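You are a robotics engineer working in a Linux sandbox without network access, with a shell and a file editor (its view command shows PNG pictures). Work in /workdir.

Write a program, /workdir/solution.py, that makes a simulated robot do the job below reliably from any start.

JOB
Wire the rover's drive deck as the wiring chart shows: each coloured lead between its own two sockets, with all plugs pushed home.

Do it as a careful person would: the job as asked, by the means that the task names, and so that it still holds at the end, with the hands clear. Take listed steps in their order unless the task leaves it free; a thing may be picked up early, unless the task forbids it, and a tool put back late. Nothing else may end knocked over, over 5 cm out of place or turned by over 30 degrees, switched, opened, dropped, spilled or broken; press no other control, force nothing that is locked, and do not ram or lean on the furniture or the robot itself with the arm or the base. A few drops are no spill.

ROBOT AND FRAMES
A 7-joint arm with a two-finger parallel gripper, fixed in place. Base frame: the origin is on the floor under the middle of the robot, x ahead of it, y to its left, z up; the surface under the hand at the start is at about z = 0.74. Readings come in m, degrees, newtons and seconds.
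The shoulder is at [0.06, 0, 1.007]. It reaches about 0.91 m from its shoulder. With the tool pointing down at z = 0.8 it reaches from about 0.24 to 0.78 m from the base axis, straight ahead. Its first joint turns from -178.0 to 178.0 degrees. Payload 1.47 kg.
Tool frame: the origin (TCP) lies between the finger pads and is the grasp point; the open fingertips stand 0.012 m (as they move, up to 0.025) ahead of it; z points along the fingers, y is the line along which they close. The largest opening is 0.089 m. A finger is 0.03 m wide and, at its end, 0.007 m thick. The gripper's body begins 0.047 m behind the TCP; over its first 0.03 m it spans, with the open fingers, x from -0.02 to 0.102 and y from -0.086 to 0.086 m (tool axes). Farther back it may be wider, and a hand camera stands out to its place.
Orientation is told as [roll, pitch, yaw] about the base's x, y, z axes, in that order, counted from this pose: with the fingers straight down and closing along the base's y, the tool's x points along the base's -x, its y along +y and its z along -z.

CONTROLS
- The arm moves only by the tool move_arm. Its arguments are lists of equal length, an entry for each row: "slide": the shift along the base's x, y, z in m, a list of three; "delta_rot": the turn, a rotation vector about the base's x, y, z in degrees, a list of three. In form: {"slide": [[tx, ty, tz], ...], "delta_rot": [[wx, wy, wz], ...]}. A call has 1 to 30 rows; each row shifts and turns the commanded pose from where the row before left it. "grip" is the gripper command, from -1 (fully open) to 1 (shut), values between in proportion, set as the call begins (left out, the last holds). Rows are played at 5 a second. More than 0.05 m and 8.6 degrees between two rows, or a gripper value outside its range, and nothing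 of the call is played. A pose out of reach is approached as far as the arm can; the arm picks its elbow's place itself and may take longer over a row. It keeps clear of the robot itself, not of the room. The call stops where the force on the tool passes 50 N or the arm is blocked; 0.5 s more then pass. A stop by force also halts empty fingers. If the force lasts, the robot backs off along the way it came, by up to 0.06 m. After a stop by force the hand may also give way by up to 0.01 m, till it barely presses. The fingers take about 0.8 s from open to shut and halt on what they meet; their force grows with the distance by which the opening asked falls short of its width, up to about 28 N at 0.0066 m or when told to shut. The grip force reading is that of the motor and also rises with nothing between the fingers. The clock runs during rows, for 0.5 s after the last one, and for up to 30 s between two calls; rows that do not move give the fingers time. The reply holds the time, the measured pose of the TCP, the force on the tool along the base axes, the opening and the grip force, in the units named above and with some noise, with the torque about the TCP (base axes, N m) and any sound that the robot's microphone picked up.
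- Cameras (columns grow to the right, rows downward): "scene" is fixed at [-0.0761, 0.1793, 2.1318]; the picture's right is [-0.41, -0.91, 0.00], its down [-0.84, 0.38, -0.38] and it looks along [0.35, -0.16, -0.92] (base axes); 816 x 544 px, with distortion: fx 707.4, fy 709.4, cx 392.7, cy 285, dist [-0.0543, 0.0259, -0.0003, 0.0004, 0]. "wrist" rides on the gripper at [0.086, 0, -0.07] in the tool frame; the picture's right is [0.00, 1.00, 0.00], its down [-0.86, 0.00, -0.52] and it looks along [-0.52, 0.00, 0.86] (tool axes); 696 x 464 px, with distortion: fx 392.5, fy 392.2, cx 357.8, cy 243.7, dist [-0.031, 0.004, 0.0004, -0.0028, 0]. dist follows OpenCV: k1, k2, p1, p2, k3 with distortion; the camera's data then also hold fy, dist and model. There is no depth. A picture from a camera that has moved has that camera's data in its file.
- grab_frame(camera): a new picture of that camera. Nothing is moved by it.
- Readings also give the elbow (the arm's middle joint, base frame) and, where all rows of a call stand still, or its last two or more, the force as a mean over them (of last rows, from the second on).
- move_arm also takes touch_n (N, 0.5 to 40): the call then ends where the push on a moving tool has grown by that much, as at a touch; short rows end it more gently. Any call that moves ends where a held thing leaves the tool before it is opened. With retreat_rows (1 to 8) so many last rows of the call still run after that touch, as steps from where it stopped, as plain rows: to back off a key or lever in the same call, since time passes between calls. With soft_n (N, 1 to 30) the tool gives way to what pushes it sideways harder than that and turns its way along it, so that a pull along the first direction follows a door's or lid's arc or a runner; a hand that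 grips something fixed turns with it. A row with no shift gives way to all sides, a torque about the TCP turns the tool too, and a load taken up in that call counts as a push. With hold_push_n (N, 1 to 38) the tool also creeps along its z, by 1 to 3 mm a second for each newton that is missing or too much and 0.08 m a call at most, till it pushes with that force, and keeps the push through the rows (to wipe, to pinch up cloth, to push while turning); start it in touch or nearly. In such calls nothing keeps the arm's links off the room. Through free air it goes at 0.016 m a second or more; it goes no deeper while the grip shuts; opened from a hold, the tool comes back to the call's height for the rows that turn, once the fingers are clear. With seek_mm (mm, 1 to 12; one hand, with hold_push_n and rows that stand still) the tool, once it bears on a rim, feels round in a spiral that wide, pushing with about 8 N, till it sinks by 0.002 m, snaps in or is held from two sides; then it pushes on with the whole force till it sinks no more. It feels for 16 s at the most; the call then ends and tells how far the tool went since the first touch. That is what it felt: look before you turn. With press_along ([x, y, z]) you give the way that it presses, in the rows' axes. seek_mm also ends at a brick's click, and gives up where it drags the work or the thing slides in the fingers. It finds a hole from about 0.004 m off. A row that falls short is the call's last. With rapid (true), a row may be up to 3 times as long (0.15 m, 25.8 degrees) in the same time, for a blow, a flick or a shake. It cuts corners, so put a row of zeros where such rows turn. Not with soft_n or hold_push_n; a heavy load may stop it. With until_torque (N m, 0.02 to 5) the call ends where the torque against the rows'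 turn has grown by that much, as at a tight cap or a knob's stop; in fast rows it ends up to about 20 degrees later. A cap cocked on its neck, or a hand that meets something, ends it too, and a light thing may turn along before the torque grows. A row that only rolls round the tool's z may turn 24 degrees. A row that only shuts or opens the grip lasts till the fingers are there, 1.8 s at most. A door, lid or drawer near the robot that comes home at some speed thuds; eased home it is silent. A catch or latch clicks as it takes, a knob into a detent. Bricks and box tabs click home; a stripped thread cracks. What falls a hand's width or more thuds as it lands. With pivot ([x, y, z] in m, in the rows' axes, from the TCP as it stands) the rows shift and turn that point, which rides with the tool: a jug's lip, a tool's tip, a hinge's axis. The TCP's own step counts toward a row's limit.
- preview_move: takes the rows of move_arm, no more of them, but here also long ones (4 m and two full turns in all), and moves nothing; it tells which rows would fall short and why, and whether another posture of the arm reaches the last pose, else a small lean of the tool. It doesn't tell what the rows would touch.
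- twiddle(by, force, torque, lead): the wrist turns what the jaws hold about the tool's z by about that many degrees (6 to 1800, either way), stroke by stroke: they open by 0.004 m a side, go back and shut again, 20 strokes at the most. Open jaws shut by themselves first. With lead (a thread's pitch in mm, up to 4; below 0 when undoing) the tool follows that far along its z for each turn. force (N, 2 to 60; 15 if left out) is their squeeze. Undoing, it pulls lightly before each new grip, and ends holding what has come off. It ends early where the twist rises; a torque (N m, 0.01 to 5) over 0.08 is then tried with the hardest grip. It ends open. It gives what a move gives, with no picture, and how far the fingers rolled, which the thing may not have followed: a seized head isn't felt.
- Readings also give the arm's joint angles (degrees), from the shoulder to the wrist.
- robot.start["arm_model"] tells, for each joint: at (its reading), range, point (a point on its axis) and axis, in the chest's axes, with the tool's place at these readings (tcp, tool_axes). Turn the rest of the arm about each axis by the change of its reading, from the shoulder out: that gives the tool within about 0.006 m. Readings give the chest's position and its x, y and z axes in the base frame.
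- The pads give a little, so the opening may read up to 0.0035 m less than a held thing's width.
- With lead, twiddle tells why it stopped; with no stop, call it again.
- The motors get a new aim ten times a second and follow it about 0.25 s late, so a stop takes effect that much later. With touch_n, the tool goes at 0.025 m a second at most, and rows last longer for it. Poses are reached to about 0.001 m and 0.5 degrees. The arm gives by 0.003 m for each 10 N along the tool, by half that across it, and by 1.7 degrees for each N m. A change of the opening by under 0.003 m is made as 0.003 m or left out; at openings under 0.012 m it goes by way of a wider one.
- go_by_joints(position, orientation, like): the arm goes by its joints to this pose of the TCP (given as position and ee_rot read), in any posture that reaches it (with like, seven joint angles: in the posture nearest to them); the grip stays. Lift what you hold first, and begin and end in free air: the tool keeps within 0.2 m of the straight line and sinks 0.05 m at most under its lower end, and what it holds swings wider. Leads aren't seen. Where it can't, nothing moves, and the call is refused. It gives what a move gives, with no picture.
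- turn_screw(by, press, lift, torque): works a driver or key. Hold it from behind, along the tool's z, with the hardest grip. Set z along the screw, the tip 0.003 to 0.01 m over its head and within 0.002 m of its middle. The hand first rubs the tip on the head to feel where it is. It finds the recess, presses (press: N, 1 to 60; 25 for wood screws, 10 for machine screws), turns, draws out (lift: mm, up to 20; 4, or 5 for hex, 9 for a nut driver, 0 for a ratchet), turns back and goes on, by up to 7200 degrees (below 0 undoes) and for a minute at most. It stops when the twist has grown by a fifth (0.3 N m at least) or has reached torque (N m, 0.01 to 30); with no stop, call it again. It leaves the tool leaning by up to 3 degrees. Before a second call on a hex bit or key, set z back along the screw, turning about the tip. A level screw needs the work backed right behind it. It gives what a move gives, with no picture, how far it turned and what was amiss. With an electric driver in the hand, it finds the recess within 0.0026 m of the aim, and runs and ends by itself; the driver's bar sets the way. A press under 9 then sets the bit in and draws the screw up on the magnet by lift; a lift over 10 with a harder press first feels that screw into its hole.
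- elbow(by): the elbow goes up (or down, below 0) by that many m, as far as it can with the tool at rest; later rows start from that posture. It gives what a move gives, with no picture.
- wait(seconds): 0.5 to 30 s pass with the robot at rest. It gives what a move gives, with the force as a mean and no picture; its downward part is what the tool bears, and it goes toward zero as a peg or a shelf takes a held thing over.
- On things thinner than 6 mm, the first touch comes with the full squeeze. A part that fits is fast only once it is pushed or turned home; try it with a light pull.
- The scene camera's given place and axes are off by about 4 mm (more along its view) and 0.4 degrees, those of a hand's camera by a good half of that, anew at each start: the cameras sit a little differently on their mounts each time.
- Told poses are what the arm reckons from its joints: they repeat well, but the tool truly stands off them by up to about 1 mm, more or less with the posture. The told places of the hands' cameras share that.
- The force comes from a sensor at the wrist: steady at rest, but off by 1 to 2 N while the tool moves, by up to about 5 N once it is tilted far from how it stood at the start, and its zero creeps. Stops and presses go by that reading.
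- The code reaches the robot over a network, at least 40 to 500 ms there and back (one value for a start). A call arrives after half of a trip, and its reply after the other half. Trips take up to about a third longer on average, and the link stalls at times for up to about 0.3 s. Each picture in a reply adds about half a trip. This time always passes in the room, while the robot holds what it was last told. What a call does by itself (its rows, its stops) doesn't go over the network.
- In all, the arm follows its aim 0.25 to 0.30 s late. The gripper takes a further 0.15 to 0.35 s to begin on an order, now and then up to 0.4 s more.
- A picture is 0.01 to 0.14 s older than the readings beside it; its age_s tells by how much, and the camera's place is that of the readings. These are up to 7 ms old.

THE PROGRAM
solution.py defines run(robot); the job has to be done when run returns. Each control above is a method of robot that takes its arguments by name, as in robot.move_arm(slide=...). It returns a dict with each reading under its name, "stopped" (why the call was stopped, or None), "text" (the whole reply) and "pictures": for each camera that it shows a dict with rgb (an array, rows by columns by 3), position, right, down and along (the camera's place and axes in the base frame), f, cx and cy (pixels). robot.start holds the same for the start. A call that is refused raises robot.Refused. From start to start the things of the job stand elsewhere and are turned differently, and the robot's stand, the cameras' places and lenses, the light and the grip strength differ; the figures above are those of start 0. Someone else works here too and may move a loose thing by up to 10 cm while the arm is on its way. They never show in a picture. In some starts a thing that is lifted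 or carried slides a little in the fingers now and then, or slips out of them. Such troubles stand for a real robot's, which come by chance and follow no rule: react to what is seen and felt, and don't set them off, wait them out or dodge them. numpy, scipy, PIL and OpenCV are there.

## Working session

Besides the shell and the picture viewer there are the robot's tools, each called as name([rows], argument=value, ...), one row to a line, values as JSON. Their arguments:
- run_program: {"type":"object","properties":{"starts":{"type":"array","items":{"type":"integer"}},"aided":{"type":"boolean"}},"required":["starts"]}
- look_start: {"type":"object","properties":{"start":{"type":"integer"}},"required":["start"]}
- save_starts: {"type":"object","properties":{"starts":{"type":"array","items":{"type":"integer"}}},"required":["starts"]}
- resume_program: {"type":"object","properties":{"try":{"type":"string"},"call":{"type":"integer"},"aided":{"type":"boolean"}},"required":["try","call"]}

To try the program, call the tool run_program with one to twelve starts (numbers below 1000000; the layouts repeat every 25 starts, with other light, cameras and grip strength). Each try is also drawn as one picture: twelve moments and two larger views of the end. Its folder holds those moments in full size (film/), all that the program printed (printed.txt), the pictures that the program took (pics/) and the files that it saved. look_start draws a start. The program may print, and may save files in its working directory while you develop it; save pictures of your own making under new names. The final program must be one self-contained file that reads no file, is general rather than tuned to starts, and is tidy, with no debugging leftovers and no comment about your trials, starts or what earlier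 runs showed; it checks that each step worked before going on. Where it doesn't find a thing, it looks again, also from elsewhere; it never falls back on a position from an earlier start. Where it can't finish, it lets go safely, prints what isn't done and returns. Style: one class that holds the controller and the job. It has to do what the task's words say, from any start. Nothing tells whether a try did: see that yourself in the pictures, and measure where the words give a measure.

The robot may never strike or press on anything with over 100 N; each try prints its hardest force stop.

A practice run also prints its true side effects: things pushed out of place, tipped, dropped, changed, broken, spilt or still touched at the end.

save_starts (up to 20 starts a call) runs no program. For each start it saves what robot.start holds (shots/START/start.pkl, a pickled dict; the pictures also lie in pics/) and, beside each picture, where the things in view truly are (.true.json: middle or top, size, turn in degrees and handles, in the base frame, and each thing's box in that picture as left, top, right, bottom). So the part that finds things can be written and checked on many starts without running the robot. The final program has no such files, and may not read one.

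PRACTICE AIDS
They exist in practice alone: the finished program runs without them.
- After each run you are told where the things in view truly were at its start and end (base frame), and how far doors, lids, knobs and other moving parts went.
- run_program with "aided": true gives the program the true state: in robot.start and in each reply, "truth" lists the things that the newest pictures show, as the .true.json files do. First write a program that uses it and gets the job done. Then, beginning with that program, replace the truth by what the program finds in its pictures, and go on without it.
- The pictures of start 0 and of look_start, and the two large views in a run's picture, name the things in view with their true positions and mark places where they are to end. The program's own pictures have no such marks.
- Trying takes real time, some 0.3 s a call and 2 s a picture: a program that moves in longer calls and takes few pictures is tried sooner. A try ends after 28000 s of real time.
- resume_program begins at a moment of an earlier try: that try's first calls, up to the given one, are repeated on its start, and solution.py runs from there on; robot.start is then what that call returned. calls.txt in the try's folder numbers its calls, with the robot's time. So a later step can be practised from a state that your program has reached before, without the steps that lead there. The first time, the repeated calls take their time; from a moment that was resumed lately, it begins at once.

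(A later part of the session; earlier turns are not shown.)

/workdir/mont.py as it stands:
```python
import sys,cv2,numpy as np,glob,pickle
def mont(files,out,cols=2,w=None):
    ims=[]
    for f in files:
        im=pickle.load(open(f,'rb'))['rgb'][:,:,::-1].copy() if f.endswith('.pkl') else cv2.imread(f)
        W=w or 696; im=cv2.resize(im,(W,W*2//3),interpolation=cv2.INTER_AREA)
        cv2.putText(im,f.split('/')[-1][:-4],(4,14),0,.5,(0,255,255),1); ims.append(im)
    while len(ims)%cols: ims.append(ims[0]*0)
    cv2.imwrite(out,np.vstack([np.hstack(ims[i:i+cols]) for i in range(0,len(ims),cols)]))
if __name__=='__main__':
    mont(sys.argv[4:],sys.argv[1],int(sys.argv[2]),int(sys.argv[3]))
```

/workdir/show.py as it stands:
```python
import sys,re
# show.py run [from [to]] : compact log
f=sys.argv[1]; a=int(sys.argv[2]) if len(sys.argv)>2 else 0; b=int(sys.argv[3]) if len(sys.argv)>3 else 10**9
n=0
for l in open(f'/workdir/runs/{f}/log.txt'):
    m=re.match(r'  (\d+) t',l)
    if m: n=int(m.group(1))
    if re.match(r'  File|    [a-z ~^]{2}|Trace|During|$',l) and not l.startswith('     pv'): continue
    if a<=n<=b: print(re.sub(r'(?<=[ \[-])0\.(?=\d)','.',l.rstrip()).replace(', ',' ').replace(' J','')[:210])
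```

```bash
cd /workdir && sed -n 420,500p src/d_job.py && cat src/e_run.py
```

```text
        tip = np.array([(depth * fx - my) / max(fz, 1), (mx + depth * fy) / max(fz, 1), depth]) @ axes
        if fz < 12 or np.linalg.norm(tip - self.held.tip) > .025 or abs(tip[1]) > .006:
            raise RuntimeError('something other than the pin bears on the deck')
        old, new = self.held.tip - pivot_of(self.held), tip - pivot_of(self.held)
        self.held.angle += np.degrees(np.arctan2(new[0], new[2]) - np.arctan2(old[0], old[2]))
        self.held.tip = tip * (1, .5, 1)

    def set_in(self, mouth, yaw, planned):
        """One go at feeling the held plug into a socket and pushing it home; tells whether it snapped."""
        lean = self.held.angle + planned if self.held.angle + planned > SLANT + 5 else SLANT
        short = (.002 - .0025 * np.sin(np.radians(lean))) * (lean > SLANT)
        landing = self.carrying(mouth + .003 * UP - short * heading(yaw), yaw, lean - self.held.angle)
        self.fly(raised(landing, .015))
        if self.move(landing, touch_n=6) > .012:
            raise RuntimeError('something is in the way of the plug')
        clicks, inside = self.clicks, False
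        if lean > SLANT:
            self.swivel(lean, yaw, mouth)
            inside = self.tip[2] < mouth[2] - .0035
        if self.clicks <= clicks and not inside:
            self.press(28, [STILL] * 3, seek_mm=6, soft_n=1)
            inside = 'sank' in str(self.state['stopped'])
        if self.clicks <= clicks and not inside:
            self.press(24, [STILL] * 6)
            inside = self.tip[2] < mouth[2] - .0055
        if self.clicks <= clicks and np.linalg.norm((self.tip - mouth)[:2]) > .012:
            raise RuntimeError('the pin slid away from the socket')
        if self.clicks <= clicks and inside:
            self.rock_home(yaw, clicks)
        if self.clicks > clicks:
            return True
        if inside:
            self.stir(mouth, yaw)
        else:
            self.feel_tip(mouth[2])
        return False

    def plug_in(self, name):
        """From just over a socket, sets the held plug in and lets go of it."""
        _, yaw, planned = self.pose
        mouth = self.sight_socket(name)
        try:
            if not any(self.set_in(mouth, yaw, planned) for _ in range(2)):
                raise RuntimeError('the plug did not go home')
        except RuntimeError:
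            self.move(raised(self.pose, HOVER), step=.015)
            self.disentangle()
            raise
        self.press(2, [STILL] * 4, soft_n=1)
        self.seated[name], self.seats[name] = self.held.colour, self.pose[1] + 45 * (self.state['opening'] > .019)
        self.let_go()

    def unplug(self, name):
        """Takes a plug out of its socket again."""
        colour, middle = self.seated[name], np.array([-.004, 0, FINGERTIP - .004])
        seat = self.socket(name) - (PINS[colour][0] - PROUD) * UP
        for twist, angle in itertools.product((0, 180, 90, -90), (12, 0, 24)):
            hold = hold_of(colour, middle, angle)
            pose = self.carrying(seat, self.seats[name] + twist, -angle, hold)
            goals = self.clearance(*pose, name) > 0 and self.route(raised(pose, OVER_LEADS), pose, skip=name)
            if goals:
                break
        else:
            raise RuntimeError('the plugged-in end is out of reach')
        self.fly(*goals, raised(pose, .04), grip=grip_for(AJAR + .004))
        if self.move(pose, touch_n=12) < .004:
            self.spread(0)
        if not .0135 < self.state['opening'] < .0235:
            self.seats[name] += 90
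            self.let_go()
            raise RuntimeError('the fingers did not close on the plugged-in end')
        self.held, self.pops = hold, self.pops + 1
        del self.seated[name]
        self.move(raised(pose, .012), step=.002)
        self.fly(raised(pose, HOVER))
        self.disentangle()

    # The job

    def survey(self):
        """Finds the deck, reads the chart, and notes where the leads lie and in which order they can be taken."""
        self.find_deck()
        self.read_chart()
        self.gauge_deck()
        shots = {side: self.overview(side) for side in (-1, 1)}
        for colour in COLOURS:
            self.expected[colour] = max(shots, key=lambda side: self.plugs_in(shots[side], colour)[1])
        self.order = self.untangled([pair for side, shot in shots.items() for pair in crossings(
            shot, level_grid(self.deck + (.06, side * .335, .004 - DECK_HEIGHT), .26, .14, .001))])

    def inwards(self):
        """The leads from the ends of the hub inwards, so that no cord comes to lie over an empty socket of the hub."""
        return sorted(self.plan, key=lambda colour: (abs(HUB[self.plan[colour][0]][1]) < .05,
                                                     -abs(OUTER[self.plan[colour][1]][1])))

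    def untangled(self, crossed):
        """The order that takes a lead before those that it lies on, and else keeps neighbours in the hub in turn."""
        weights = dict.fromkeys(crossed, 10)
        for pair in itertools.combinations(self.inwards(), 2):
            first, second = (np.array(HUB[self.plan[colour][0]]) for colour in pair)
            weights.setdefault(pair, (.04 / np.linalg.norm(first - second)) ** 4 * (1 if abs(first[1]) > .05 else .1))
        return min(itertools.permutations(self.inwards()),
                   key=lambda order: sum(weights.get(pair, 0) for pair in itertools.combinations(order[::-1], 2)))

    def open_ends(self, colour):
        return [name for name in self.plan[colour] if name not in self.seated]

    def next_lead(self):
        """The lead whose turn it is, or None; the hub's ends come first, and a lead that keeps failing waits."""
        due = ([colour for colour in self.order if len(self.open_ends(colour)) == 2]
               + [colour for colour in reversed(self.inwards()) if len(self.open_ends(colour)) == 1])
        rounds = {colour: len(self.troubles[colour]) // 7 for colour in due}
        return min((colour for colour in due if rounds[colour] < 3), key=rounds.get, default=None)

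    def wire_end(self, colour):
        """Plugs in one more end of a lead; if its free end can't be had, the other comes out and is set in afresh."""
        if self.held and (self.held.colour != colour or self.held.tries >= 2):
            self.put_back()
        if not self.held:
            self.misses[colour] += 1
            if self.misses[colour] % 4 == 0 and self.anchor(colour):
                self.unplug(self.anchor(colour))
            else:
                self.take(colour)
            if self.held.angle > STEEPEST:
                self.put_back()
                self.take(colour)
            self.misses[colour] = 0
        self.held.tries += 1
        name, anchor = self.open_ends(colour)[0], self.anchor(colour)
        if anchor:
            self.bring_second(name, anchor)
        else:
            self.bring_first(name)
        self.plug_in(name)

    def check_seats(self):
        """Looks at the deck from three sides, and forgets the plugs whose sockets show empty."""
        for yaw in (-70, 0, 70):
            self.unwind(drawn_in(*self.viewpoint(self.deck, .4, yaw, 25)))
            shot = self.look()
            for name in list(self.seated):
                if socket_empty(shot, self.socket(name), self.seated[name]):
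                    self.troubles[self.seated.pop(name)].append('it came out again')
        self.pops = self.heard['pop']

    def wire(self):
        """Plugs in end after end, trying again in other ways where something goes wrong."""
        while colour := self.next_lead():
            try:
                if self.held or self.heard['pop'] <= self.pops:
                    self.wire_end(colour)
                if self.heard['pop'] > self.pops or not self.next_lead():
                    self.check_seats()
            except self.setbacks as trouble:
                self.troubles[colour].append(trouble)

    def withdraw(self):
        """Leaves the hand empty and clear of everything."""
        try:
            if self.held:
                self.put_back()
            self.rise()
        except self.setbacks:
            with contextlib.suppress(*self.setbacks):
                self.let_go()

    def run(self):
        try:
            self.survey()
        except self.setbacks as trouble:
            print(f'Nothing is wired: {trouble}.')
            return
        self.wire()
        self.withdraw()
        print(f'{len(self.seated)} of {len(SOCKETS)} plugs are home.')
        for colour in self.plan:
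            for name in self.open_ends(colour):
                print(f'The {colour} lead is not in socket {name}: {self.troubles[colour][-1]}.')


def run(robot):
    Wiring(robot).run()
```

```bash
cd /workdir && cat src/b_see.py; cat build.sh; cat m1.py; cat t_purp.py; cat ed.py
```

```text
def cover(shot, solids):
    """A mask of the pixels that the convex hulls of some sets of points take up."""
    mask = np.zeros(shot.rgb.shape[:2], np.uint8)
    for points in solids:
        if ((points - shot.place) @ shot.axes[:, 2]).min() > .01:
            cv2.fillConvexPoly(mask, cv2.convexHull(project(shot, points).astype(np.int32)), 1)
    return mask.astype(np.float32)


def finger_solids(opening):
    """Hulls round the two fingers and their knuckles, in the tool frame."""
    tip = FINGERTIP + .002 - .012 * (opening / .089) ** 2
    inner = opening / 2 - .001
    parts = [np.vstack([corners((-.017, .017), (inner, inner + .011), (tip,)),
                        corners((-.017, .017), (inner, inner + .026), (tip - .035, tip - .07))]),
             corners((-.02, .02), (inner, inner + .042), (tip - .042, tip - .08))]
    return [part * (1, side, 1) for part in parts for side in (-1, 1)]


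def table_white(shot):
    """The colour of the grey table, which fills most of the picture."""
    pixels = shot.rgb[shot.clear > .5][::7]
    grey = (np.ptp(pixels, axis=1) < .22 * pixels.max(1)) & (pixels.max(1) > .2)
    return np.median(pixels[grey], axis=0)


def develop(shot, white):
    """Adds hue, saturation, value and the table's brightness nearby, all with the table taken as neutral."""
    shot.ceiling = 1 / white.max()
    rgb = np.minimum(shot.rgb / white, shot.ceiling).astype(np.float32)
    _, shot.tint, shot.value = cv2.split(cv2.cvtColor(rgb, cv2.COLOR_RGB2HSV))
    plain = (shot.tint < .18) * (shot.value > .5) * (shot.value < min(1.35, .9 * shot.ceiling)) * shot.clear + 1e-3
    size = (int(np.clip(.07 * shot.lens[0, 0] / shot.range, 35, 151)),) * 2
    shot.ground = cv2.blur(plain * np.clip(shot.value, .5, 1.35), size) / cv2.blur(plain, size)
    burnt = np.maximum(shot.rgb / white, (shot.rgb > .985) * 1.8 * shot.ground[..., None])
    shot.hsv = cv2.cvtColor(burnt.astype(np.float32), cv2.COLOR_RGB2HSV)


def likeness(shot, colour):
    """How much each pixel looks like a lead of this colour, from 0 to 1."""
    if colour not in shot.maps:
        if COLOURS[colour] is None:
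            span = np.maximum(np.minimum(1.9 * shot.ground, shot.ceiling) - shot.ground, .15)
            found = ramp((shot.value - shot.ground) / span, .2, .6) * ramp(shot.tint, .24, .16)
        else:
            hue, saturation, value = cv2.split(shot.hsv)
            low, high, usual = COLOURS[colour]
            off = np.abs(wrap(hue - (low + high) / 2)) - (high - low) / 2
            found = ramp(off, 2.5, -1.5) * ramp(saturation, .35 * usual, .7 * usual) * ramp(saturation * value, .08, .2)
        shot.maps[colour] = (found * shot.clear).astype(np.float32)
    return shot.maps[colour]


def loose(shot, colour):
    """The likeness to a lead, without the known things of its colour."""
    return likeness(shot, colour) * (1 - shot.mimics[colour])


def outline(shot, pixels, solids, blur):
    """How far each pixel lies inside the picture of some convex solids, from 0 to 1."""
    inside = np.zeros(len(pixels))
    for points in solids:
        hull = cv2.convexHull(project(shot, points).astype(np.float32))[:, 0].astype(float)
        normals = unit((np.roll(hull, -1, 0) - hull)[:, ::-1] * (1, -1))
        beyond = (pixels @ normals.T - (hull * normals).sum(1)).max(1)
        inside = np.maximum(inside, np.clip(.5 - (beyond - BLEED) / blur, 0, 1))
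    return inside


def plug_solids(plug, parts=(BODY, SLEEVE, STUB)):
    axes = plug_axes(plug)
    return [plug[:3] + part @ axes.T for part in parts]


def patch_round(shot, colour, point):
    """Pixels round a point, how much they look like the colour, how far they count, and pixels to a metre."""
    scale = shot.lens[0, 0] / max((point - shot.place) @ shot.axes[:, 2], .05)
    reach, step = .036 * scale, max(1, int(scale / 1100))
    offsets = np.mgrid[-int(reach):int(reach) + 1:step, -int(reach):int(reach) + 1:step].reshape(2, -1).T
    pixels = offsets[np.hypot(*offsets.T) < reach] + project(shot, point).astype(int)
    pixels = pixels[((pixels >= 0) & (pixels < shot.rgb.shape[1::-1])).all(1)]
    at = pixels[:, 1], pixels[:, 0]
    others = np.max([likeness(shot, other)[at] for other in COLOURS if other not in (colour, 'white')], axis=0)
    weight = shot.clear[at] * (1 - shot.mimics[colour][at]) * (1 - .6 * others)
    return pixels.astype(float), likeness(shot, colour)[at], weight, scale, step


def fit_plug(shots, colour, guess, table):
    """The pose of a loose plug that best explains the pictures, and how well it does so, up to 1."""
    units = np.array([.001, .001, .001, 4, 4, 8])
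    plug = np.array(guess, float)
    for blur, flat in ((.005, False), (.0016, False), (.0016, True)):
        if flat and (abs(plug[4]) > 8 or plug[2] > table + .0115):
            break
        patches = [patch_round(shot, colour, plug[:3]) for shot in shots]

        def misfit(change, start=plug, patches=patches, blur=blur, flat=flat):
            trial = start + change * units
            solids = plug_solids(trial)
            errors = [(outline(shot, pixels, solids, max(blur * scale, 2)) - like) * weight * step * 1100 / scale
                      for shot, (pixels, like, weight, scale, step) in zip(shots, patches)]
            length, radius = PINS[colour]
            under_pin = trial[2] - (length - radius) * np.sin(np.radians(trial[4])) - radius
            lowest = min(solids[0][:, 2].min(), under_pin) - table
            firm = 300 if flat else 1 if len(shots) > 1 else 3
            afloat = firm * np.arcsinh(lowest / .008) if len(shots) > 1 else lowest / .0003
            return np.hstack(errors + [min(lowest, 0) / .0007, afloat, firm * trial[4] / 60, firm * trial[5] / 20])

        plug = plug + units * least_squares(misfit, np.zeros(6), jac=slopes(misfit), max_nfev=12,
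                                            xtol=1e-2, ftol=1e-3).x
    marks = []
    for shot, (pixels, like, weight, scale, step) in zip(shots, patches):
        body, tail = (outline(shot, pixels, plug_solids(plug, parts), 1) for parts in ((BODY,), (SLEEVE, STUB)))
        rim = outline(shot, pixels, plug_solids(plug, (BODY * (1.4, 1.7, 1.7),)), 1) * (1 - body) * (1 - tail)
        tail = tail * (1 - body)
        fill, spill, cord = ((like * weight) @ part / (weight @ part + 1) for part in (body, rim, tail))
        seen = min(weight @ body / (.024 * .016), weight @ rim / (.024 * .016)) * (step / scale) ** 2
        marks.append((fill - spill - .5 * max(0.0, .5 - cord)) * ramp(seen, .2, .55))
    return plug, float(min(marks))


def locate_plug(shots, colour, lump, table):
    """The best fit of a plug, lying, tail up or standing, to a lump of its colour in the last picture."""
    sight = unit(lump - shots[-1].place)
    fits = []
    for dip in (0, 30, 65):
        rest = table + max(.008, .003 + .021 * np.sin(np.radians(dip)))
        heights = rest + (np.arange(0, .05, .004) if len(shots) > 1 else np.zeros(1))
        plugs = np.array([(*(lump + sight * (z - lump[2]) / sight[2]), yaw, dip, 0)
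                          for z in heights for yaw in range(0, 360, 10)])
        spine = plugs[:, None, :3] - np.arange(-.008, .032, .003)[:, None] * plug_axes(plugs.T)[:, None, :, 0]
        score = sum(sample(shot, cv2.blur(likeness(shot, colour), (3, 3)), spine).mean(1) for shot in shots)
        fits.append(fit_plug(shots, colour, plugs[score.argmax()], table))
        if fits[-1][1] > .85 or fits[-1][1] < .2:
            break
    return max(fits, key=lambda fit: fit[1])


def slopes(function, step=.15):
    """The Jacobian of a function by steps that are wide enough to see past the pixel grid."""
    def jacobian(at):
        here = function(at)
        return np.stack([(function(at + step * way) - here) / step for way in np.eye(len(at))], axis=1)
    return jacobian


def lumps(shot, colour, centre, reach, table):
    """Where patches of a colour that could be plugs show on the table, within reach of a point."""
    grid = level_grid(np.array([centre[0], centre[1], table + .009]), reach, reach, .0015)
    like = sample(shot, loose(shot, colour), grid)
    lump = cv2.GaussianBlur(like, (0, 0), 4) * (cv2.blur(like, (35, 35)) < .42)
    found = []
    while lump.max() > .45 and len(found) < 6:
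        found.append(grid[np.unravel_index(lump.argmax(), lump.shape)])
        lump[np.linalg.norm(grid - found[-1], axis=-1) < .026] = 0
    return found


def bare(shot, points, colour=None):
    """How much of a two-dimensional array of points shows bare table, or else the lead of one colour."""
    plain = ((shot.tint < .2) * (np.abs(shot.value / shot.ground - 1) < .3) * shot.clear).astype(np.float32)
    if colour:
        plain = np.maximum(plain, cv2.dilate(likeness(shot, colour), np.ones((5, 5))))
    return sample(shot, plain, points).mean()


def one_lead(shot, colour, first, second):
    """Whether two plugs are joined by a cord of their colour, which other leads may cross."""
    if not .03 < np.linalg.norm(first[:3] - second[:3]) < .31:
        return False
    cord = cv2.dilate((likeness(shot, colour) > .25).astype(np.uint8), np.ones((13, 13)))
    columns, rows = np.clip(project(shot, [first[:3], second[:3]]).astype(int), 0, np.array(cord.shape[::-1]) - 1).T
    return len(set(cv2.connectedComponents(cord)[1][rows, columns])) == 1


def crossings(shot, grid):
    """The pairs of leads on a part of the table of which the first lies over the second, and so cuts it in two."""
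    pieces = {}
    for colour in COLOURS:
        seen = sample(shot, loose(shot, colour), grid) > .3
        _, labels, stats, _ = cv2.connectedComponentsWithStats(seen.astype(np.uint8))
        pieces[colour] = labels * (stats[labels, cv2.CC_STAT_AREA] > 80)

    def cuts(upper, lower):
        beside = cv2.dilate((pieces[upper] > 0).astype(np.uint8), np.ones((9, 9))) > 0
        return len(set(pieces[lower][beside]) - {0})

    return [(upper, lower) for upper, lower in itertools.permutations(COLOURS, 2)
            if cuts(upper, lower) > max(1, cuts(lower, upper))]


def socket_empty(shot, mouth, colour):
    """Whether a picture shows a socket's ring, and no plug over it."""
    body = sample(shot, likeness(shot, colour), level_grid(mouth + PROUD * UP, .006, .006, .002)).mean()
    return body < .2 and ring_centre(shot, mouth, .002)[1] > .045


def chart_points(pose, across, along):
    """Points on the chart's face; its pose is x, y of the middle of its foot, z of the table, and its bearing."""
    pose = np.asarray(pose)[..., None, :]
    angle, lean = np.radians(pose[..., 3]), np.radians(CHART.lean)
    back = along * np.sin(lean)
    return np.stack([pose[..., 0] + back * np.cos(angle) - across * np.sin(angle),
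                     pose[..., 1] + back * np.sin(angle) + across * np.cos(angle),
                     pose[..., 2] + along * np.cos(lean)], -1)


def drawn(pose, places):
    """Where the chart draws places of the deck."""
    places = np.asarray(places)
    return chart_points(pose, places[:, 1], CHART.middle + CHART.squeeze * places[:, 0])


def find_chart(shot, near):
    """The chart's pose, from the green, amber and blue blocks that it draws, and how well they match."""
    def match(poses, blur, step):
        total = 0
        for x0, x1, y0, y1, colours in BLOCKS[:3]:
            places = corners(*(np.arange(low - .012 + step / 2, high + .012, step)
                               for low, high in ((x0, x1), (y0, y1))))
            inside = (places[:, 0] > x0) & (places[:, 0] < x1) & (places[:, 1] > y0) & (places[:, 1] < y1)
            like = sample(shot, maps[colours, blur], drawn(poses, places))
            total = total + (like[:, inside].mean(1) - like[:, ~inside].mean(1)) / 3
        return total

    maps = {(colours, blur): cv2.GaussianBlur(np.minimum(1, sum(likeness(shot, c) for c in colours)), (0, 0), blur)
            for *_, colours in BLOCKS[:3] for blur in (4, 1)}
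    poses = np.append(near, 0) + corners(np.arange(-.09, .14, .012), np.arange(-.25, .25, .012), [0], range(-30, 31, 5))
    pose = poses[match(poses, 4, .012).argmax()]
    units = np.array([[.005, 0, 0, 0], [0, .005, 0, 0], [0, 0, 0, 2]])
    best = minimize(lambda change: -match((pose + change @ units)[None], 1, .003)[0], np.zeros(3), method='Nelder-Mead',
                    options={'initial_simplex': np.vstack([np.zeros(3), np.eye(3)]), 'xatol': .05})
    return pose + best.x @ units, -best.fun


def read_dots(shot, pose, sockets):
    """Which socket the chart gives to each colour, or None unless each dot plainly has its own colour."""
    spread = corners((-.003, 0, .003), (-.003, 0, .003))
    dots = np.array([drawn(pose, np.array(place) + spread) for place in sockets.values()])
    if sample(shot, shot.clear, dots).min() < .99:
        return None
    pale = ramp(sample(shot, shot.tint, dots), .26, .18) * ramp(sample(shot, shot.value, dots), .7, .9)
    votes = np.array([(sample(shot, likeness(shot, colour), dots) if COLOURS[colour] else pale).mean(1)
                      for colour in COLOURS])
    rows, columns = linear_sum_assignment(-votes)
    if np.sort(votes[rows, columns])[1] < .5:
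        return None
    return dict(zip(COLOURS, (list(sockets)[column] for column in columns)))
#!/bin/bash
# build.sh [main file]: with a main file builds the development version, without it the final one
cd /workdir
if [ -n "$1" ]; then cat src/[a-e]_*.py devtail.py $1 > solution.py; else cat src/[a-e]_*.py > solution.py; fi
python3 -m py_compile solution.py && wc -l solution.py
def run(robot):
    w = Dev(Spy(robot))
    try: w.run()
    except Exception: log(traceback.format_exc()); print('CRASH')
    log('deck', w.deck, w.skew, w.mount, w.chart, w.heard)
    print(len(w.seated), w.heard)
from dev3 import *
import dev3
from t_first import firsts
PLAN={'red': ('1', 'BATTERY'), 'orange': ('6', 'RR'), 'yellow': ('2', 'LM'), 'green': ('5', 'LR'), 'blue': ('3', 'RF'), 'purple': ('7', 'RM'), 'pink': ('8', 'RADIO'), 'white': ('4', 'LF')}
C0=dev3.COUNTER
for st in sys.argv[1:]:
    o=firsts(int(st))
    if not o: continue
    w,s,q=load(o[-1]); w.plan={c:PLAN[c] for c in COLOURS}
    for c in COLOURS:
        ps,m=w.plugs_in(s,c)
        if m<1: continue
        for p in ps:
            out=[]
            for C in (C0,((-2,0),)):
                dev3.COUNTER=C
                out.append([g.angle for g in w.grasps(c,p)][:2])
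            g=w.grasp(c,p,30)
            if out[0][:1]!=[30]: print(st,c,(p[:3]-w.deck).round(3),round(p[3]),out,'reach',round(spare_reach(*g.pose),3),'clear',round(w.clearance(*g.pose),3))
import re
def sub(f, a, b):
    f = 'src/' + f if '/' not in f and not f.startswith('dev') else f
    s = open(f).read(); assert s.count(a) == 1, (f, a, s.count(a)); open(f, 'w').write(s.replace(a, b))
def meth(f, name, new):
    f = 'src/' + f
    s = open(f).read()
    m = re.search(r'\n    def %s\(self.*?(?=\n\n    def |\n\n    # |\n\n    @|\n\n\ndef |\n*\Z)' % name, s, re.S); assert m, name
    open(f, 'w').write(s[:m.start()] + '\n' + new.strip('\n') + s[m.end():])
A, B, C, D, E = 'a_geo.py', 'b_see.py', 'c_arm.py', 'd_job.py', 'e_run.py'
```

```bash
cd /workdir && cat devtail.py; cat dev3.py; cat odd.py; ls runs | tail -30; ls runs/025_start63 | head -30
```

```text
# ---- development wrapper ----
import pickle, time, os, traceback, functools
np.set_printoptions(precision=4, suppress=True, linewidth=220)
LOG = open('log.txt', 'w')
def log(*a): print(*a, file=LOG, flush=True)
def short(v):
    if isinstance(v, SimpleNamespace): return 'shot' if hasattr(v, 'rgb') else short(vars(v))
    if isinstance(v, dict): return '{' + ' '.join(f'{k}:{short(x)}' for k, x in v.items()) + '}'
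    if isinstance(v, (list, tuple, np.ndarray)): return '[' + ' '.join(short(x) for x in list(v)[:8]) + ']'
    if isinstance(v, (float, np.floating)): return f'{v:.4f}' if abs(v) < 1.5 else f'{v:.1f}'
    return str(v)
class Spy:
    def __init__(s, robot): s.r = robot; s.start = robot.start; s.Refused = robot.Refused; s.n = 0; s.t = 0; s.pic = None; s.aided = 'truth' in robot.start
    def __getattr__(s, name):
        def call(**k):
            s.n += 1
            r = getattr(s.r, name)(**k)
            s.truth = r.get('truth')
            if name in ('grab_frame', 'preview_move') and 'heard' in r['text']: log('   between calls', [l for l in r['text'].split('\n') if 'heard' in l])
            if name == 'grab_frame': s.pic = r['pictures'][k['camera']]
            elif name == 'preview_move':
                if 'short' in r['text']: log('     pv', r['text'][:150])
            else:
                s.t = r['t']
                R = Rotation.from_euler('xyz', r['ee_rot'], degrees=True).as_matrix() @ tool_axes(180, 0)
                extra = [l for l in r['text'].split('\n') if not l.startswith(('joints allow', 'stops so far')) and l.split(':')[0] not in ('t','position','ee_rot','force','moment','opening','grip_force','joint angles','elbow','chest position','chest axes','mean force','mean moment')]
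                opts = ' '.join(f'{a[:4]}={short(b)}' for a, b in k.items() if a in ('grip', 'hold_push_n', 'soft_n', 'seek_mm', 'touch_n'))
                log(f"  {s.n} t{r['t']:.0f} {name[:2]}{len(k.get('slide', ''))} {opts}", short(r['position']), short(tool_angles(R).round(1) + 0.), 'F', r['force'], 'M', r['moment'], r['opening'], r['grip_force'], 'J', np.round(r['joint angles']).astype(int).tolist() if len(k.get('slide', 'x' * 20)) > 12 else '', ' '.join(extra)[:200])
            return r
        return call
class Dev(Wiring):
    shots = 0
    def look(self):
        shot = super().look(); self.shots += 1
        T = self.robot.truth or []
        q = dict(self.robot.pic); q.update(tcp=self.tcp, R=self.axes, truth=T, opening=self.state['opening'], mount=self.mount, white=self.white, deck=self.deck, skew=self.skew, chart=self.chart, seated=dict(self.seated), seats=dict(self.seats), laid=dict(self.laid), expected=dict(self.expected), held=vars(self.held).copy() if self.held else None, call=self.robot.n)
        q['rgb'] = None; cv2.imwrite(f'q{self.shots:03d}.png', self.robot.pic['rgb'][..., ::-1]); pickle.dump(q, open(f'q{self.shots:03d}.pkl', 'wb'))
        extra = ''
        if self.held:
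            P = [x for x in T if x['name'] == self.held.colour + ' plug' and np.linalg.norm(np.array(x['centre']) - self.tcp) < .07]
            mid = self.held.tip - (PINS[self.held.colour][0] - .001) * in_tool(self.held.angle); way = self.axes @ in_tool(self.held.angle)
            extra = f"believed {(mid * 1000).round(1)} a{self.held.angle:.0f} off-vertical {np.degrees(np.arccos(-way[2])):.0f}"
            for x in P[:1]: extra += f" | true {((np.array(x['centre']) - self.tcp) @ self.axes * 1000).round(1)} off-vertical {x['tilt']} at {x['centre']}"
        log('   pic', self.shots, extra)
        return shot
    def peek(self, what):
        if self.robot.aided: log('   peek', what); self.look()
    def press(self, force, slides, turns=None, **options):
        r = super().press(force, slides, turns, **options)
        return r
    def plug_in(self, name):
        self.snaps0 = self.heard['snap']; return super().plug_in(name)
    def move(self, *goals, **k):
        r = super().move(*goals, **k)
        if k.get('touch_n') in (4, 40) and self.state['stopped']: self.peek('caught')
        return r
    def stir(self, *a):
        self.peek('before stir'); super().stir(*a)
    def feel_tip(self, level):
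        super().feel_tip(level); self.peek('after feel')
    def relocate(self, shots, colour, plug):
        t = time.process_time(); fit, ok = super().relocate(shots, colour, plug); t = time.process_time() - t
        P = [x for x in self.robot.truth or [] if x['name'] == colour + ' plug' and np.linalg.norm(np.array(x['centre']) - fit[:3]) < .04]
        log('   refit', ok, short(fit), f'{t:.1f}s', *[f"err {((fit[:3] - .001 * plug_axes(fit)[:, 0] - x['centre']) * 1000).round(1)} yaw {wrap(2 * (fit[3] - x['yaw'] - 90)) / 2:.0f} true dip {90 - x['tilt']}" for x in P])
        return fit, ok
def traced(name):
    inner = getattr(Dev, name)
    def call(self, *a, **k):
        if name not in QUIET: log(f'{name}', short(a), f'call {self.robot.n}')
        try: r = inner(self, *a, **k)
        except RuntimeError as e: log(f'{name} !! {e}'); raise
        if r is not None: log(f' {name} ->', short(r[:4] if name in ('entries', 'lay_ways') else r))
        return r
    setattr(Dev, name, call)
QUIET = ('lay_ways', 'find_plugs')
for name in QUIET + ('wire_end', 'take', 'bring_first', 'bring_second', 'plug_in', 'swivel', 'put_back', 'unplug', 'check_seats', 'feel_tip', 'rock_home', 'stir', 'disentangle', 'set_in', 'unwind_'):
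    if hasattr(Dev, name): traced(name)
START = int(os.getcwd().split('start')[-1].split('_')[0]) if 'start' in os.getcwd() else -1
import pickle,glob,time,os,sys,numpy as np
np.set_printoptions(precision=4,suppress=True,linewidth=180)
exec(compile(''.join(open(f).read() for f in sorted(glob.glob('/workdir/src/[a-e]_*.py'))),'src','exec'))
class FakeRobot:
    Refused=KeyError
    def grab_frame(s,camera): return {'pictures':{'wrist':s.q},'text':''}
def load(f):
    "returns a Wiring in the state of that picture, the shot and the record"
    q=pickle.load(open(f,'rb'))
    if q['rgb'] is None: q['rgb']=cv2.imread(f[:-4]+'.png')[...,::-1].copy()
    r=FakeRobot(); r.q=q
    r.start=dict(position=q['tcp'],ee_rot=Rotation.from_matrix(q['R']@tool_axes(180,0).T).as_euler('xyz',degrees=True),force=[0,0,0],moment=[0,0,0],text='',opening=q.get('opening',.016))
    r.start['joint angles']=[0]*7
    w=Wiring(r)
    if 'deck' in q:
        w.mount,w.white,w.deck,w.skew,w.chart,w.seated=[q[k] for k in('mount','white','deck','skew','chart','seated')]; w.found_deck=w.white is not None
        w.held=SimpleNamespace(**q['held']) if q['held'] else None
    return w,w.look(),q
def true_plug(q,colour,near,r=.06):
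    P=[x for x in q['truth'] or [] if x['name']==colour+' plug' and np.linalg.norm(np.array(x['centre'])-near)<r]
    return min(P,key=lambda x:np.linalg.norm(np.array(x['centre'])-near)) if P else None
import subprocess,sys,re
out=subprocess.run(['python3','sumup.py']+sys.argv[1:],capture_output=True,text=True).stdout.split('\n')
for h,l in zip(out[::2],out[1::2]):
    steps=l.split(' | '); odd=[]
    for i,s in enumerate(steps):
        c=int(s.split()[1][1:]); nxt=int(steps[i+1].split()[1][1:]) if i+1<len(steps) else c
        if re.search(r'!!|STOP|touch|put_back|unplug|feel|stir|pop|thud|Error|short',s) or nxt-c>40: odd.append(s+f' [{nxt-c}]')
    print(h,len(steps),'steps:',' | '.join(odd))
022_start23
022_start24
022_start3
022_start5
022_start6
023_start20
024_start26
024_start27
024_start28
024_start29
024_start30
024_start34
024_start35
024_start36
024_start42
024_start45
024_start47
024_start49
025_start50
025_start56
025_start57
025_start58
025_start62
025_start63
025_start64
025_start65
025_start68
025_start69
025_start71
025_start73
calls.txt
film
film.png
log.txt
pics
printed.txt
q001.pkl
q001.png
q002.pkl
q002.png
q003.pkl
q003.png
q004.pkl
q004.png
q005.pkl
q005.png
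q006.pkl
q006.png
q007.pkl
q007.png
q008.pkl
q008.png
q009.pkl
q009.png
q010.pkl
q010.png
q011.pkl
q011.png
q012.pkl
q012.png
```

```bash
cd /workdir && python3 odd.py 025 | cut -c1-220 | head -120
```

```text
== 025_start50 t 951 17 steps: pur c235 >RM rock_home snap(c282) [52] | gre c363 touch(c400) !!take:fingers did not close on the plug(c403,p69) [40]
== 025_start56 t 765 16 steps: 
== 025_start57 t 801 16 steps: 
== 025_start58 t 716 16 steps: 
== 025_start62 t 760 16 steps: red c18 thud(c36) >1 snap [27]
== 025_start63 t 977 22 steps: pur c209 STOP(c217) STOP(c223) !!take:fingers did not close on the plug(c224,p42) [15] | pur c224 STOP(c236) !!take:hand did not get where it was going(c237,p45) [13] | pur c237 touch(c250)
== 025_start64 t 817 16 steps: 
== 025_start65 t 1015 17 steps: pur c213 >7 sw14 feel_tip rock_home snap(c258) [49] | gre c361 touch(c398) !!take:fingers did not close on the plug(c401,p67) [40]
== 025_start68 t 884 17 steps: pur c204 STOP(c215) !!take:hand did not get where it was going(c216,p42) [12]
== 025_start69 t 906 17 steps: yel c207 >2 sw13 feel_tip touch(c244) snap [42] | gre c349 touch(c360) !!take:fingers did not close on the plug(c363,p61) [14] | whi c394 >LF feel_tip snap [35]
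== 025_start71 t 787 16 steps: 
== 025_start73 t 1023 18 steps: whi c71 >4 sw14 feel_tip feel_tip !!plug_in:plug did not go home(c119,p21) [48] | whi c119 >4 touch(c125) sw19 feel_tip feel_tip !!plug_in:plug did not go home(c153,p22) [34] | whi c153 pu
```

```bash
cd /workdir && mkdir -p v && fs=""; for d in runs/025_start*; do f=$(ls $d/q*.png | tail -2 | head -1); fs="$fs $f"; done; python3 mont.py v/a.png 3 696 $fs; ls runs/025_start62/film; python3 show.py 025_start62 25 46 | cut -c1-260
```

```text
00_0s.png
01_27s.png
02_73s.png
03_104s.png
04_130s.png
05_164s.png
06_236s.png
07_305s.png
08_385s.png
09_479s.png
10_668s.png
11_760s.png
  25 t46 mo22 grip=0.4151 [.5798 .3024 .9067] [17.6 42.0] F [1.9 .5 -.2] M [-.03 .18 .02] .0255 .0 [38 15 -14 123 -68 2 76]
   pic 12
   refit True [.6330 .1925 .7476 17.9 .0666 -.0012] .4s
  28 t48 mo5 grip=0.4151 [.5955 .1816 .8338] [18.1 55.7] F [2.4 .9 -.8] M [-.03 .09 .01] .0255 .1
   pic 13
   refit True [.6331 .1923 .7476 18.2 .0327 -.0001] .6s
  31 t50 mo3 grip=0.4151 [.6077 .1825 .7953] [18.1 56.0] F [2.6 .8 -1.1] M [-.02 .06 .03] .0255 .0
  32 t52 mo3 touc=8 [.6163 .1873 .7669] [18.0 56.1] F [2.4 .8 -.5] M [-.03 .12 .03] .0255 .0
  33 t54 mo1 grip=1.0000 [.6162 .1873 .7668] [18.0 56.1] F [2.4 .8 -.6] M [-.04 .12 .03] .0159 27.7
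  34 t55 mo2  [.6163 .1870 .8072] [18.5 55.8] F [2.6 .8 -.7] M [-.03 .14 .03] .0159 28.2
bring_first [1] call 34
 lay_ways -> [76.1 80.1 72.1 84.1]
  36 t62 mo30  [.4757 .2114 .9718] [-103.9 41.3] F [-.2 .6 -.8] M [-.16 .0 .02] .0159 27.7 [2 36 54 83 -43 115 160] heard: thud
  37 t66 mo17  [.4129 -.0528 .8602] [-95.6 -29.7] F [.4 -.5 -1.0] M [.13 .04 .04] .0159 28.2 [-34 -5 10 143 35 57 48]
plug_in [1] call 37
   pic 14 believed [-5.5  0.  26.2] a34 off-vertical 4
set_in [[.4137 -.0360 .7721] -95.6 -29.7] call 38
  39 t68 mo2  [.4119 -.0530 .8328] [-95.5 -30.3] F [.3 -.8 -.5] M [.13 .03 .04] .0159 27.9
  40 t69 mo2 touc=6 [.4122 -.0516 .8178] [-95.6 -29.7] F [.6 -.5 -.6] M [.11 .07 .06] .0159 28.0
  41 t73 mo3 hold=28 seek=6 soft=1 [.4134 -.0552 .8031] [-94.7 -36.7] F [1.0 -.7 -1.1] M [.16 .04 .06] .0159 28.1  the tool went since the first touch: [-.0002 -.0035 -.0091] heard: snap stopped in row 3: it sa
 set_in -> True
  42 t75 mo4 hold=2 soft=1 [.4134 -.0553 .8031] [-94.6 -36.8] F [-.4 -.3 2.0] M [.25 .07 .08] .0159 28.0
  43 t76 mo1 grip=0.4151 [.4134 -.0552 .8019] [-94.6 -36.8] F [.7 -.5 -.9] M [.14 .06 .08] .0261 .0
  44 t77 mo3  [.4133 -.0551 .8373] [-94.6 -36.8] F [.3 -.3 -1.0] M [.14 .03 .04] .0261 .0
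  45 t79 mo6  [.4130 -.0550 1.0126] [-94.8 -15.0] F [.3 -.4 -.5] M [.07 .04 .02] .0261 .1
wire_end [pink] call 45
take [pink] call 45
  46 t82 go0  [.4335 -.3697 1.1695] [-89.7 18.0] F [.1 .0 -.4] M [-.04 .01 -.01] .0261 .0 [-42 2 4 86 -14 81 52]
   pic 15
 find_plugs -> [[[.6121 -.3448 .7477 352.9 -.0208 -.0017] [.3385 -.3369 .7477 180.4 .0108 .0025]] shot]
```

View /workdir/v/a.png

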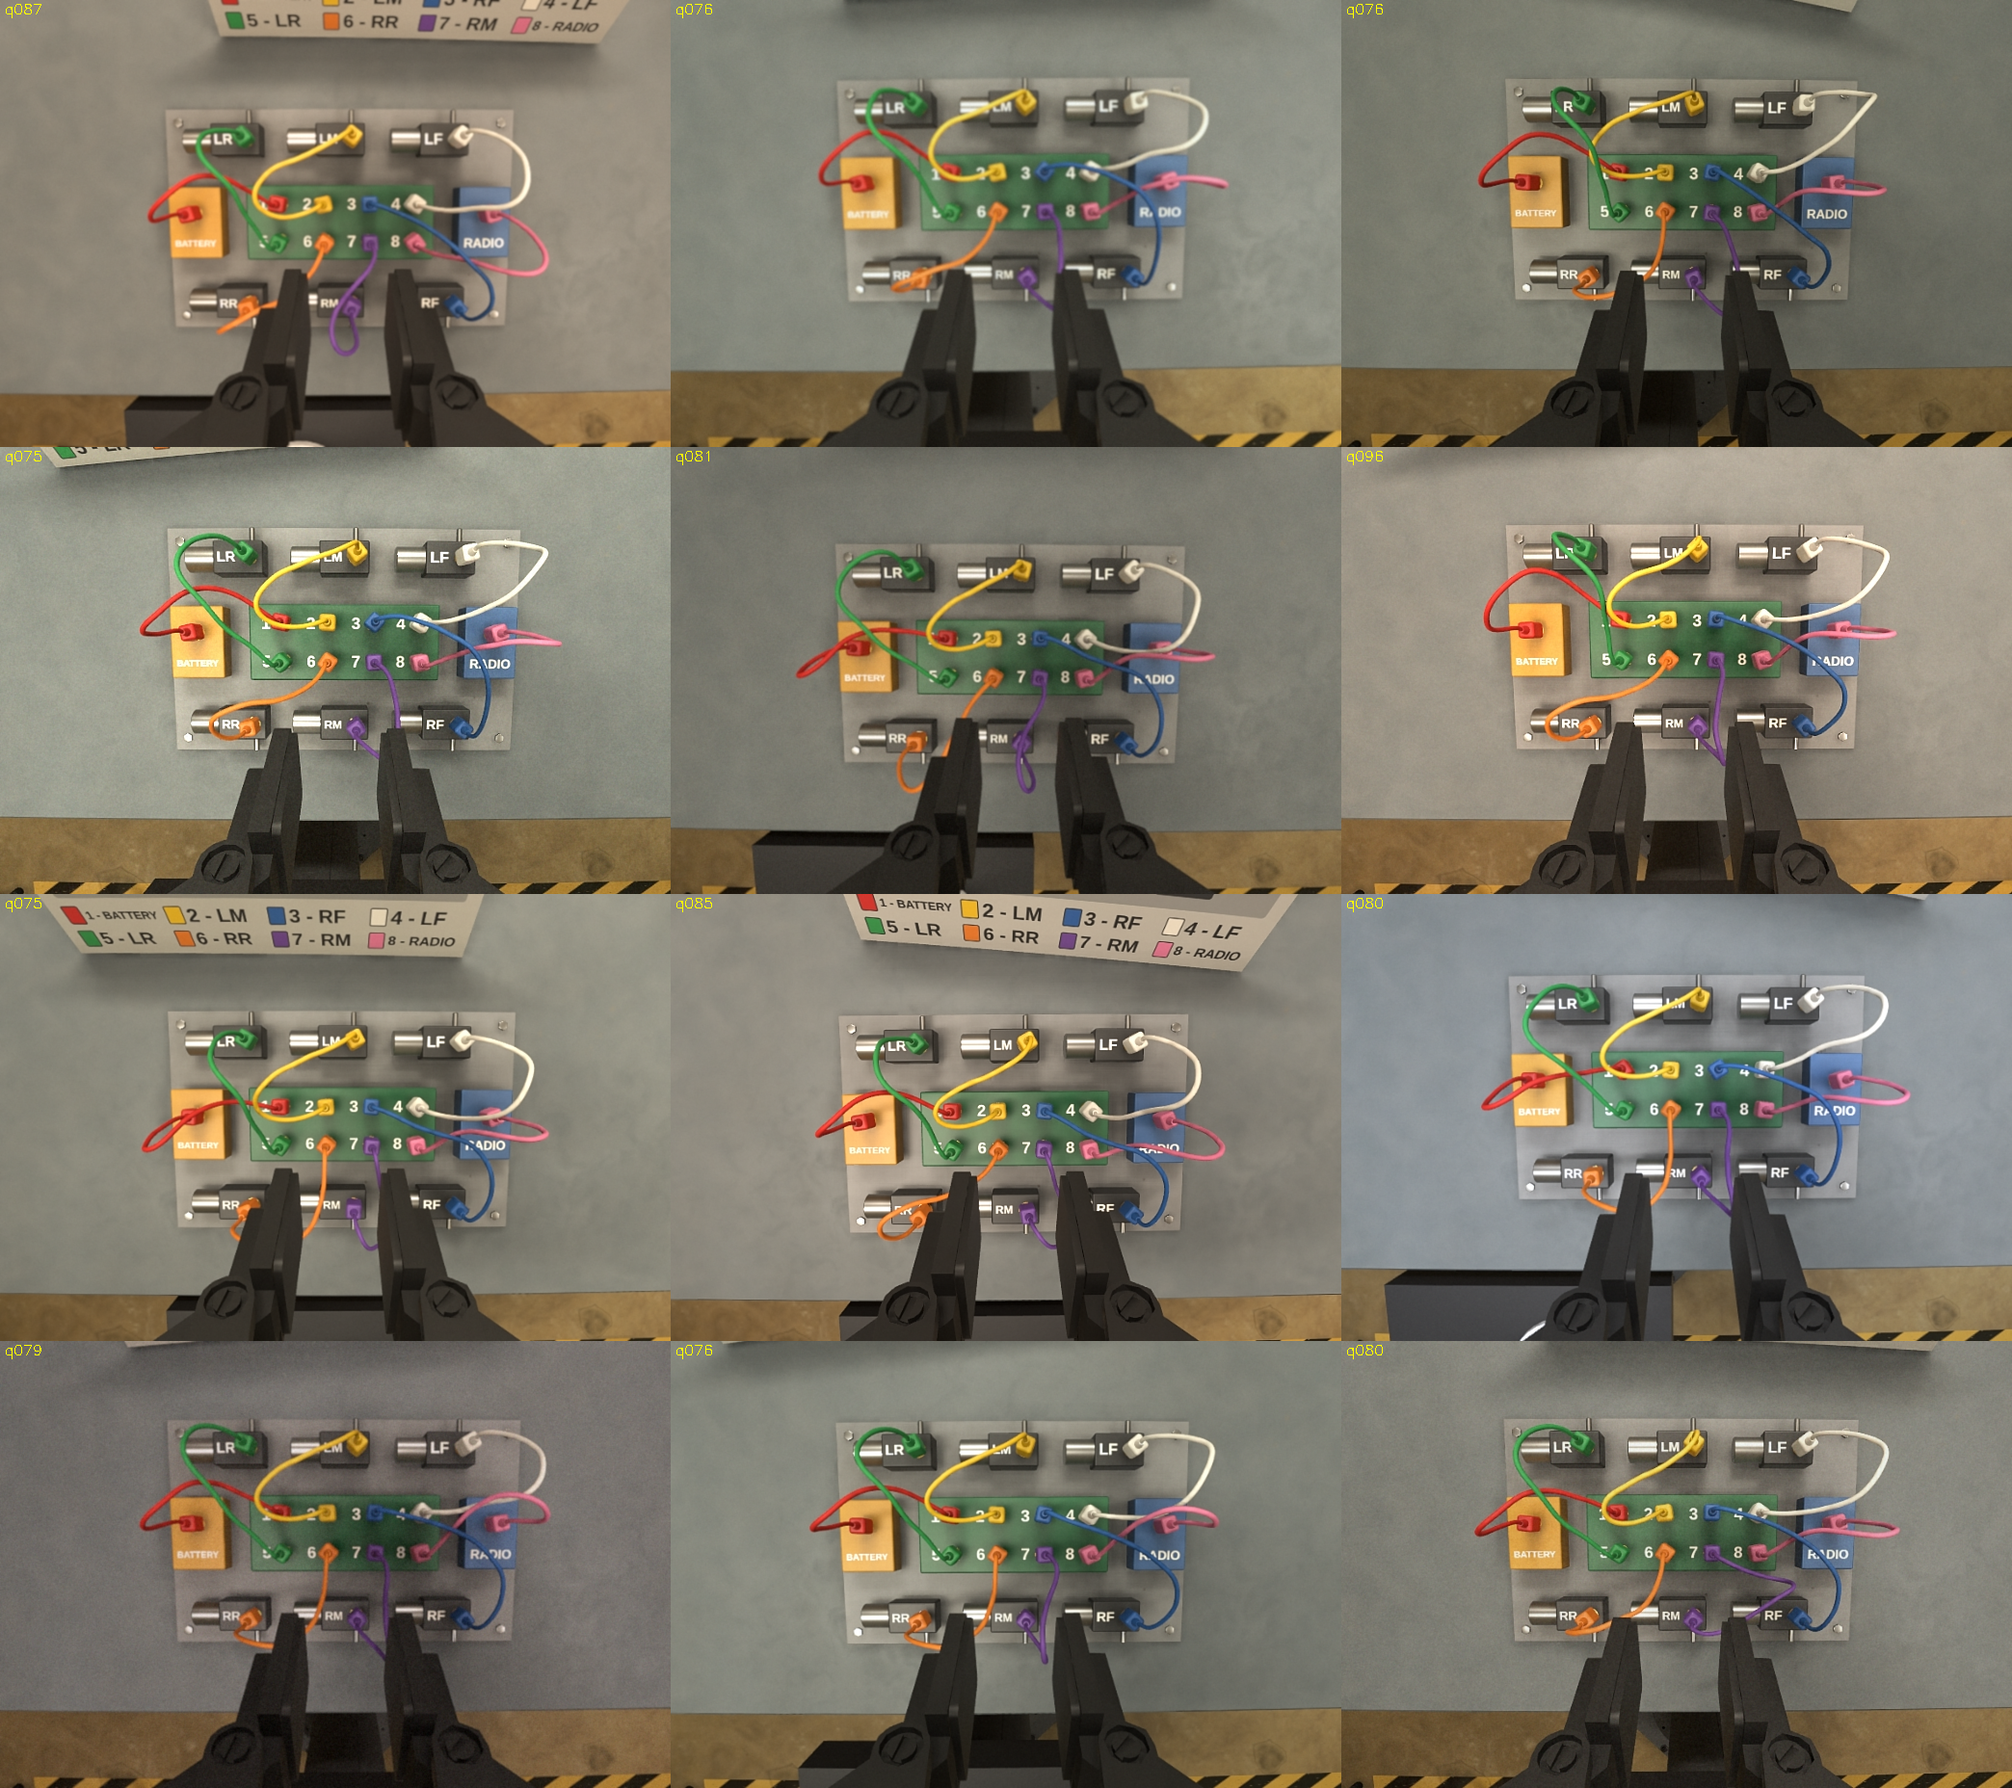

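```bash
cd /workdir && cat runs/025_start57/printed.txt | head -20; ls runs/025_start57/pics | head; grep -n "plug_in \[BATTERY\]" -A14 runs/025_start57/log.txt | cut -c1-260; grep -n "plug_in \[4\]" -A22 runs/025_start65/log.txt | cut -c1-260
```

```text
16 of 16 plugs are home.
16 {'snap': 16, 'pop': 0}
000_scene.json
000_scene.png
000_wrist.json
000_wrist.png
002_wrist.json
002_wrist.png
005_wrist.json
005_wrist.png
007_wrist.json
007_wrist.png
511:plug_in [BATTERY] call 426
512-   pic 74 believed [-6.6  0.  26.5] a30 off-vertical 4
513-set_in [[0.5553 0.1039 0.7721] 86.8 -26.1] call 427
514-  428 t770 mo2  [0.5569 0.1200 0.8338] [86.8 -25.7] F [0.2, 0.0, -0.3] M [0.02, 0.04, -0.01] 0.016 27.5 J  
515-  429 t772 mo2 touc=6 [0.5558 0.1199 0.8190] [86.8 -26.1] F [0.1, 0.2, 0.3] M [0.07, 0.01, 0.0] 0.016 27.6 J  
516-  430 t779 mo3 hold=28 seek=6 soft=1 [0.5561 0.1230 0.8095] [86.2 -31.5] F [0.2, 0.2, -0.5] M [0.12, -0.01, 0.03] 0.016 27.9 J  the tool went since the first touch: [-0.0002, 0.0031, -0.0077] heard: snap stopped in row 3: it sank and bears again, or is hel
517- set_in -> True
518-  431 t781 mo4 hold=2 soft=1 [0.5561 0.1231 0.8094] [86.2 -31.6] F [-1.4, -0.3, 2.3] M [0.06, 0.01, 0.02] 0.016 28.2 J  
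519-  432 t782 mo1 grip=0.4151 [0.5561 0.1228 0.8086] [86.2 -31.6] F [-0.4, -0.1, -0.2] M [0.02, -0.03, 0.02] 0.026 0.0 J  
520-  433 t784 mo3  [0.5563 0.1230 0.8437] [86.2 -31.6] F [-0.2, -0.4, -0.1] M [0.06, 0.01, 0.02] 0.026 0.0 J  
521-disentangle [] call 433
522-  434 t789 mo7 touc=4 [0.5609 0.1928 0.9322] [86.2 9.9] F [-0.3, -0.5, 0.1] M [0.08, -0.01, -0.02] 0.026 0.2 J  
523-  435 t791 mo4  [0.5614 0.1930 1.0127] [86.2 9.8] F [0.1, 0.1, 0.2] M [0.0, 0.04, 0.0] 0.026 0.0 J  
524-check_seats [] call 435
525-  436 t795 go0  [0.5284 -0.0062 1.0729] [-69.8 25.1] F [0.1, -0.3, -0.2] M [0.05, 0.03, 0.01] 0.026 0.0 J [-9, -8, 18, 112, -23, 72, 86] 
102:plug_in [4] call 92
103-   pic 22 believed [-1.5  0.  26.7] a56 off-vertical 24
104-set_in [[0.4171 -0.0769 0.7722] 47.7 -32.3] call 93
105-  94 t182 mo2  [0.4204 -0.0724 0.8328] [47.8 -32.2] F [0.0, 0.2, 0.1] M [0.01, -0.07, 0.02] 0.016 27.3 J  
106-  95 t183 mo2 touc=6 [0.4202 -0.0728 0.8177] [47.8 -32.3] F [0.3, 0.1, 0.0] M [0.01, -0.03, 0.0] 0.016 27.9 J  
107-swivel [23.7 47.7 [0.4171 -0.0769 0.7722]] call 95
108-  96 t186 mo7 hold=13 [0.4227 -0.0709 0.8094] [47.3 -32.9] F [-6.5, -2.1, 13.1] M [-0.14, 0.21, -0.01] 0.016 27.9 J  
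109-  97 t187 mo5 hold=13 grip=0.7075 [0.4229 -0.0711 0.8094] [47.6 -32.9] F [-6.2, -0.5, 13.7] M [-0.15, 0.25, 0.01] 0.016 17.2 J  
110-  98 t190 mo9 hold=13 [0.4303 -0.0629 0.8090] [47.1 -33.1] F [-7.2, -3.3, 11.0] M [-0.24, 0.37, -0.05] 0.016 15.3 J  
111-  99 t192 mo3 hold=13 [0.4323 -0.0610 0.8083] [47.1 -33.0] F [-6.1, -2.4, 11.4] M [-0.22, 0.3, -0.04] 0.016 15.1 J  
112-  100 t194 mo5 hold=10 grip=1.0000 soft=1 [0.4313 -0.0611 0.8087] [47.8 -32.0] F [-3.1, 0.1, 11.6] M [-0.15, 0.25, -0.06] 0.016 27.7 J  
113-rock_home [47.7 2] call 100
114-  101 t195 mo2 hold=14 [0.4290 -0.0632 0.8098] [47.6 -27.4] F [-4.1, 0.3, 15.0] M [-0.23, 0.28, -0.01] 0.016 27.9 J  
115-  102 t197 mo7 hold=35 soft=1 [0.4277 -0.0632 0.8019] [47.8 -27.5] F [-4.6, -1.7, 35.9] M [-0.03, 0.44, 0.1] 0.016 27.8 J  heard: snap
116- set_in -> True
117-  103 t199 mo4 hold=2 soft=1 [0.4271 -0.0635 0.8023] [47.8 -26.7] F [-0.5, 2.8, 7.5] M [0.03, 0.07, 0.0] 0.016 28.2 J  
118-  104 t201 mo1 grip=0.4151 [0.4271 -0.0635 0.8023] [47.8 -26.8] F [-0.1, 0.1, 0.2] M [0.0, -0.06, 0.02] 0.0258 0.1 J  
119-  105 t202 mo3  [0.4256 -0.0647 0.8338] [47.7 -26.5] F [-0.1, -0.2, 0.0] M [0.03, -0.06, 0.0] 0.0258 0.0 J  
120-  106 t204 mo6  [0.4245 -0.0646 1.0117] [47.7 -14.8] F [0.0, -0.1, -0.1] M [0.02, -0.02, -0.01] 0.0258 0.1 J  
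121-wire_end [green] call 106
122-take [green] call 106
123-  107 t207 go0  [0.4368 -0.2710 1.1687] [-90.1 17.7] F [0.3, 0.1, 0.4] M [0.02, 0.04, -0.02] 0.0258 0.2 J [-28, -8, 0, 96, -16, 84, 63] 
124-   pic 23 
```

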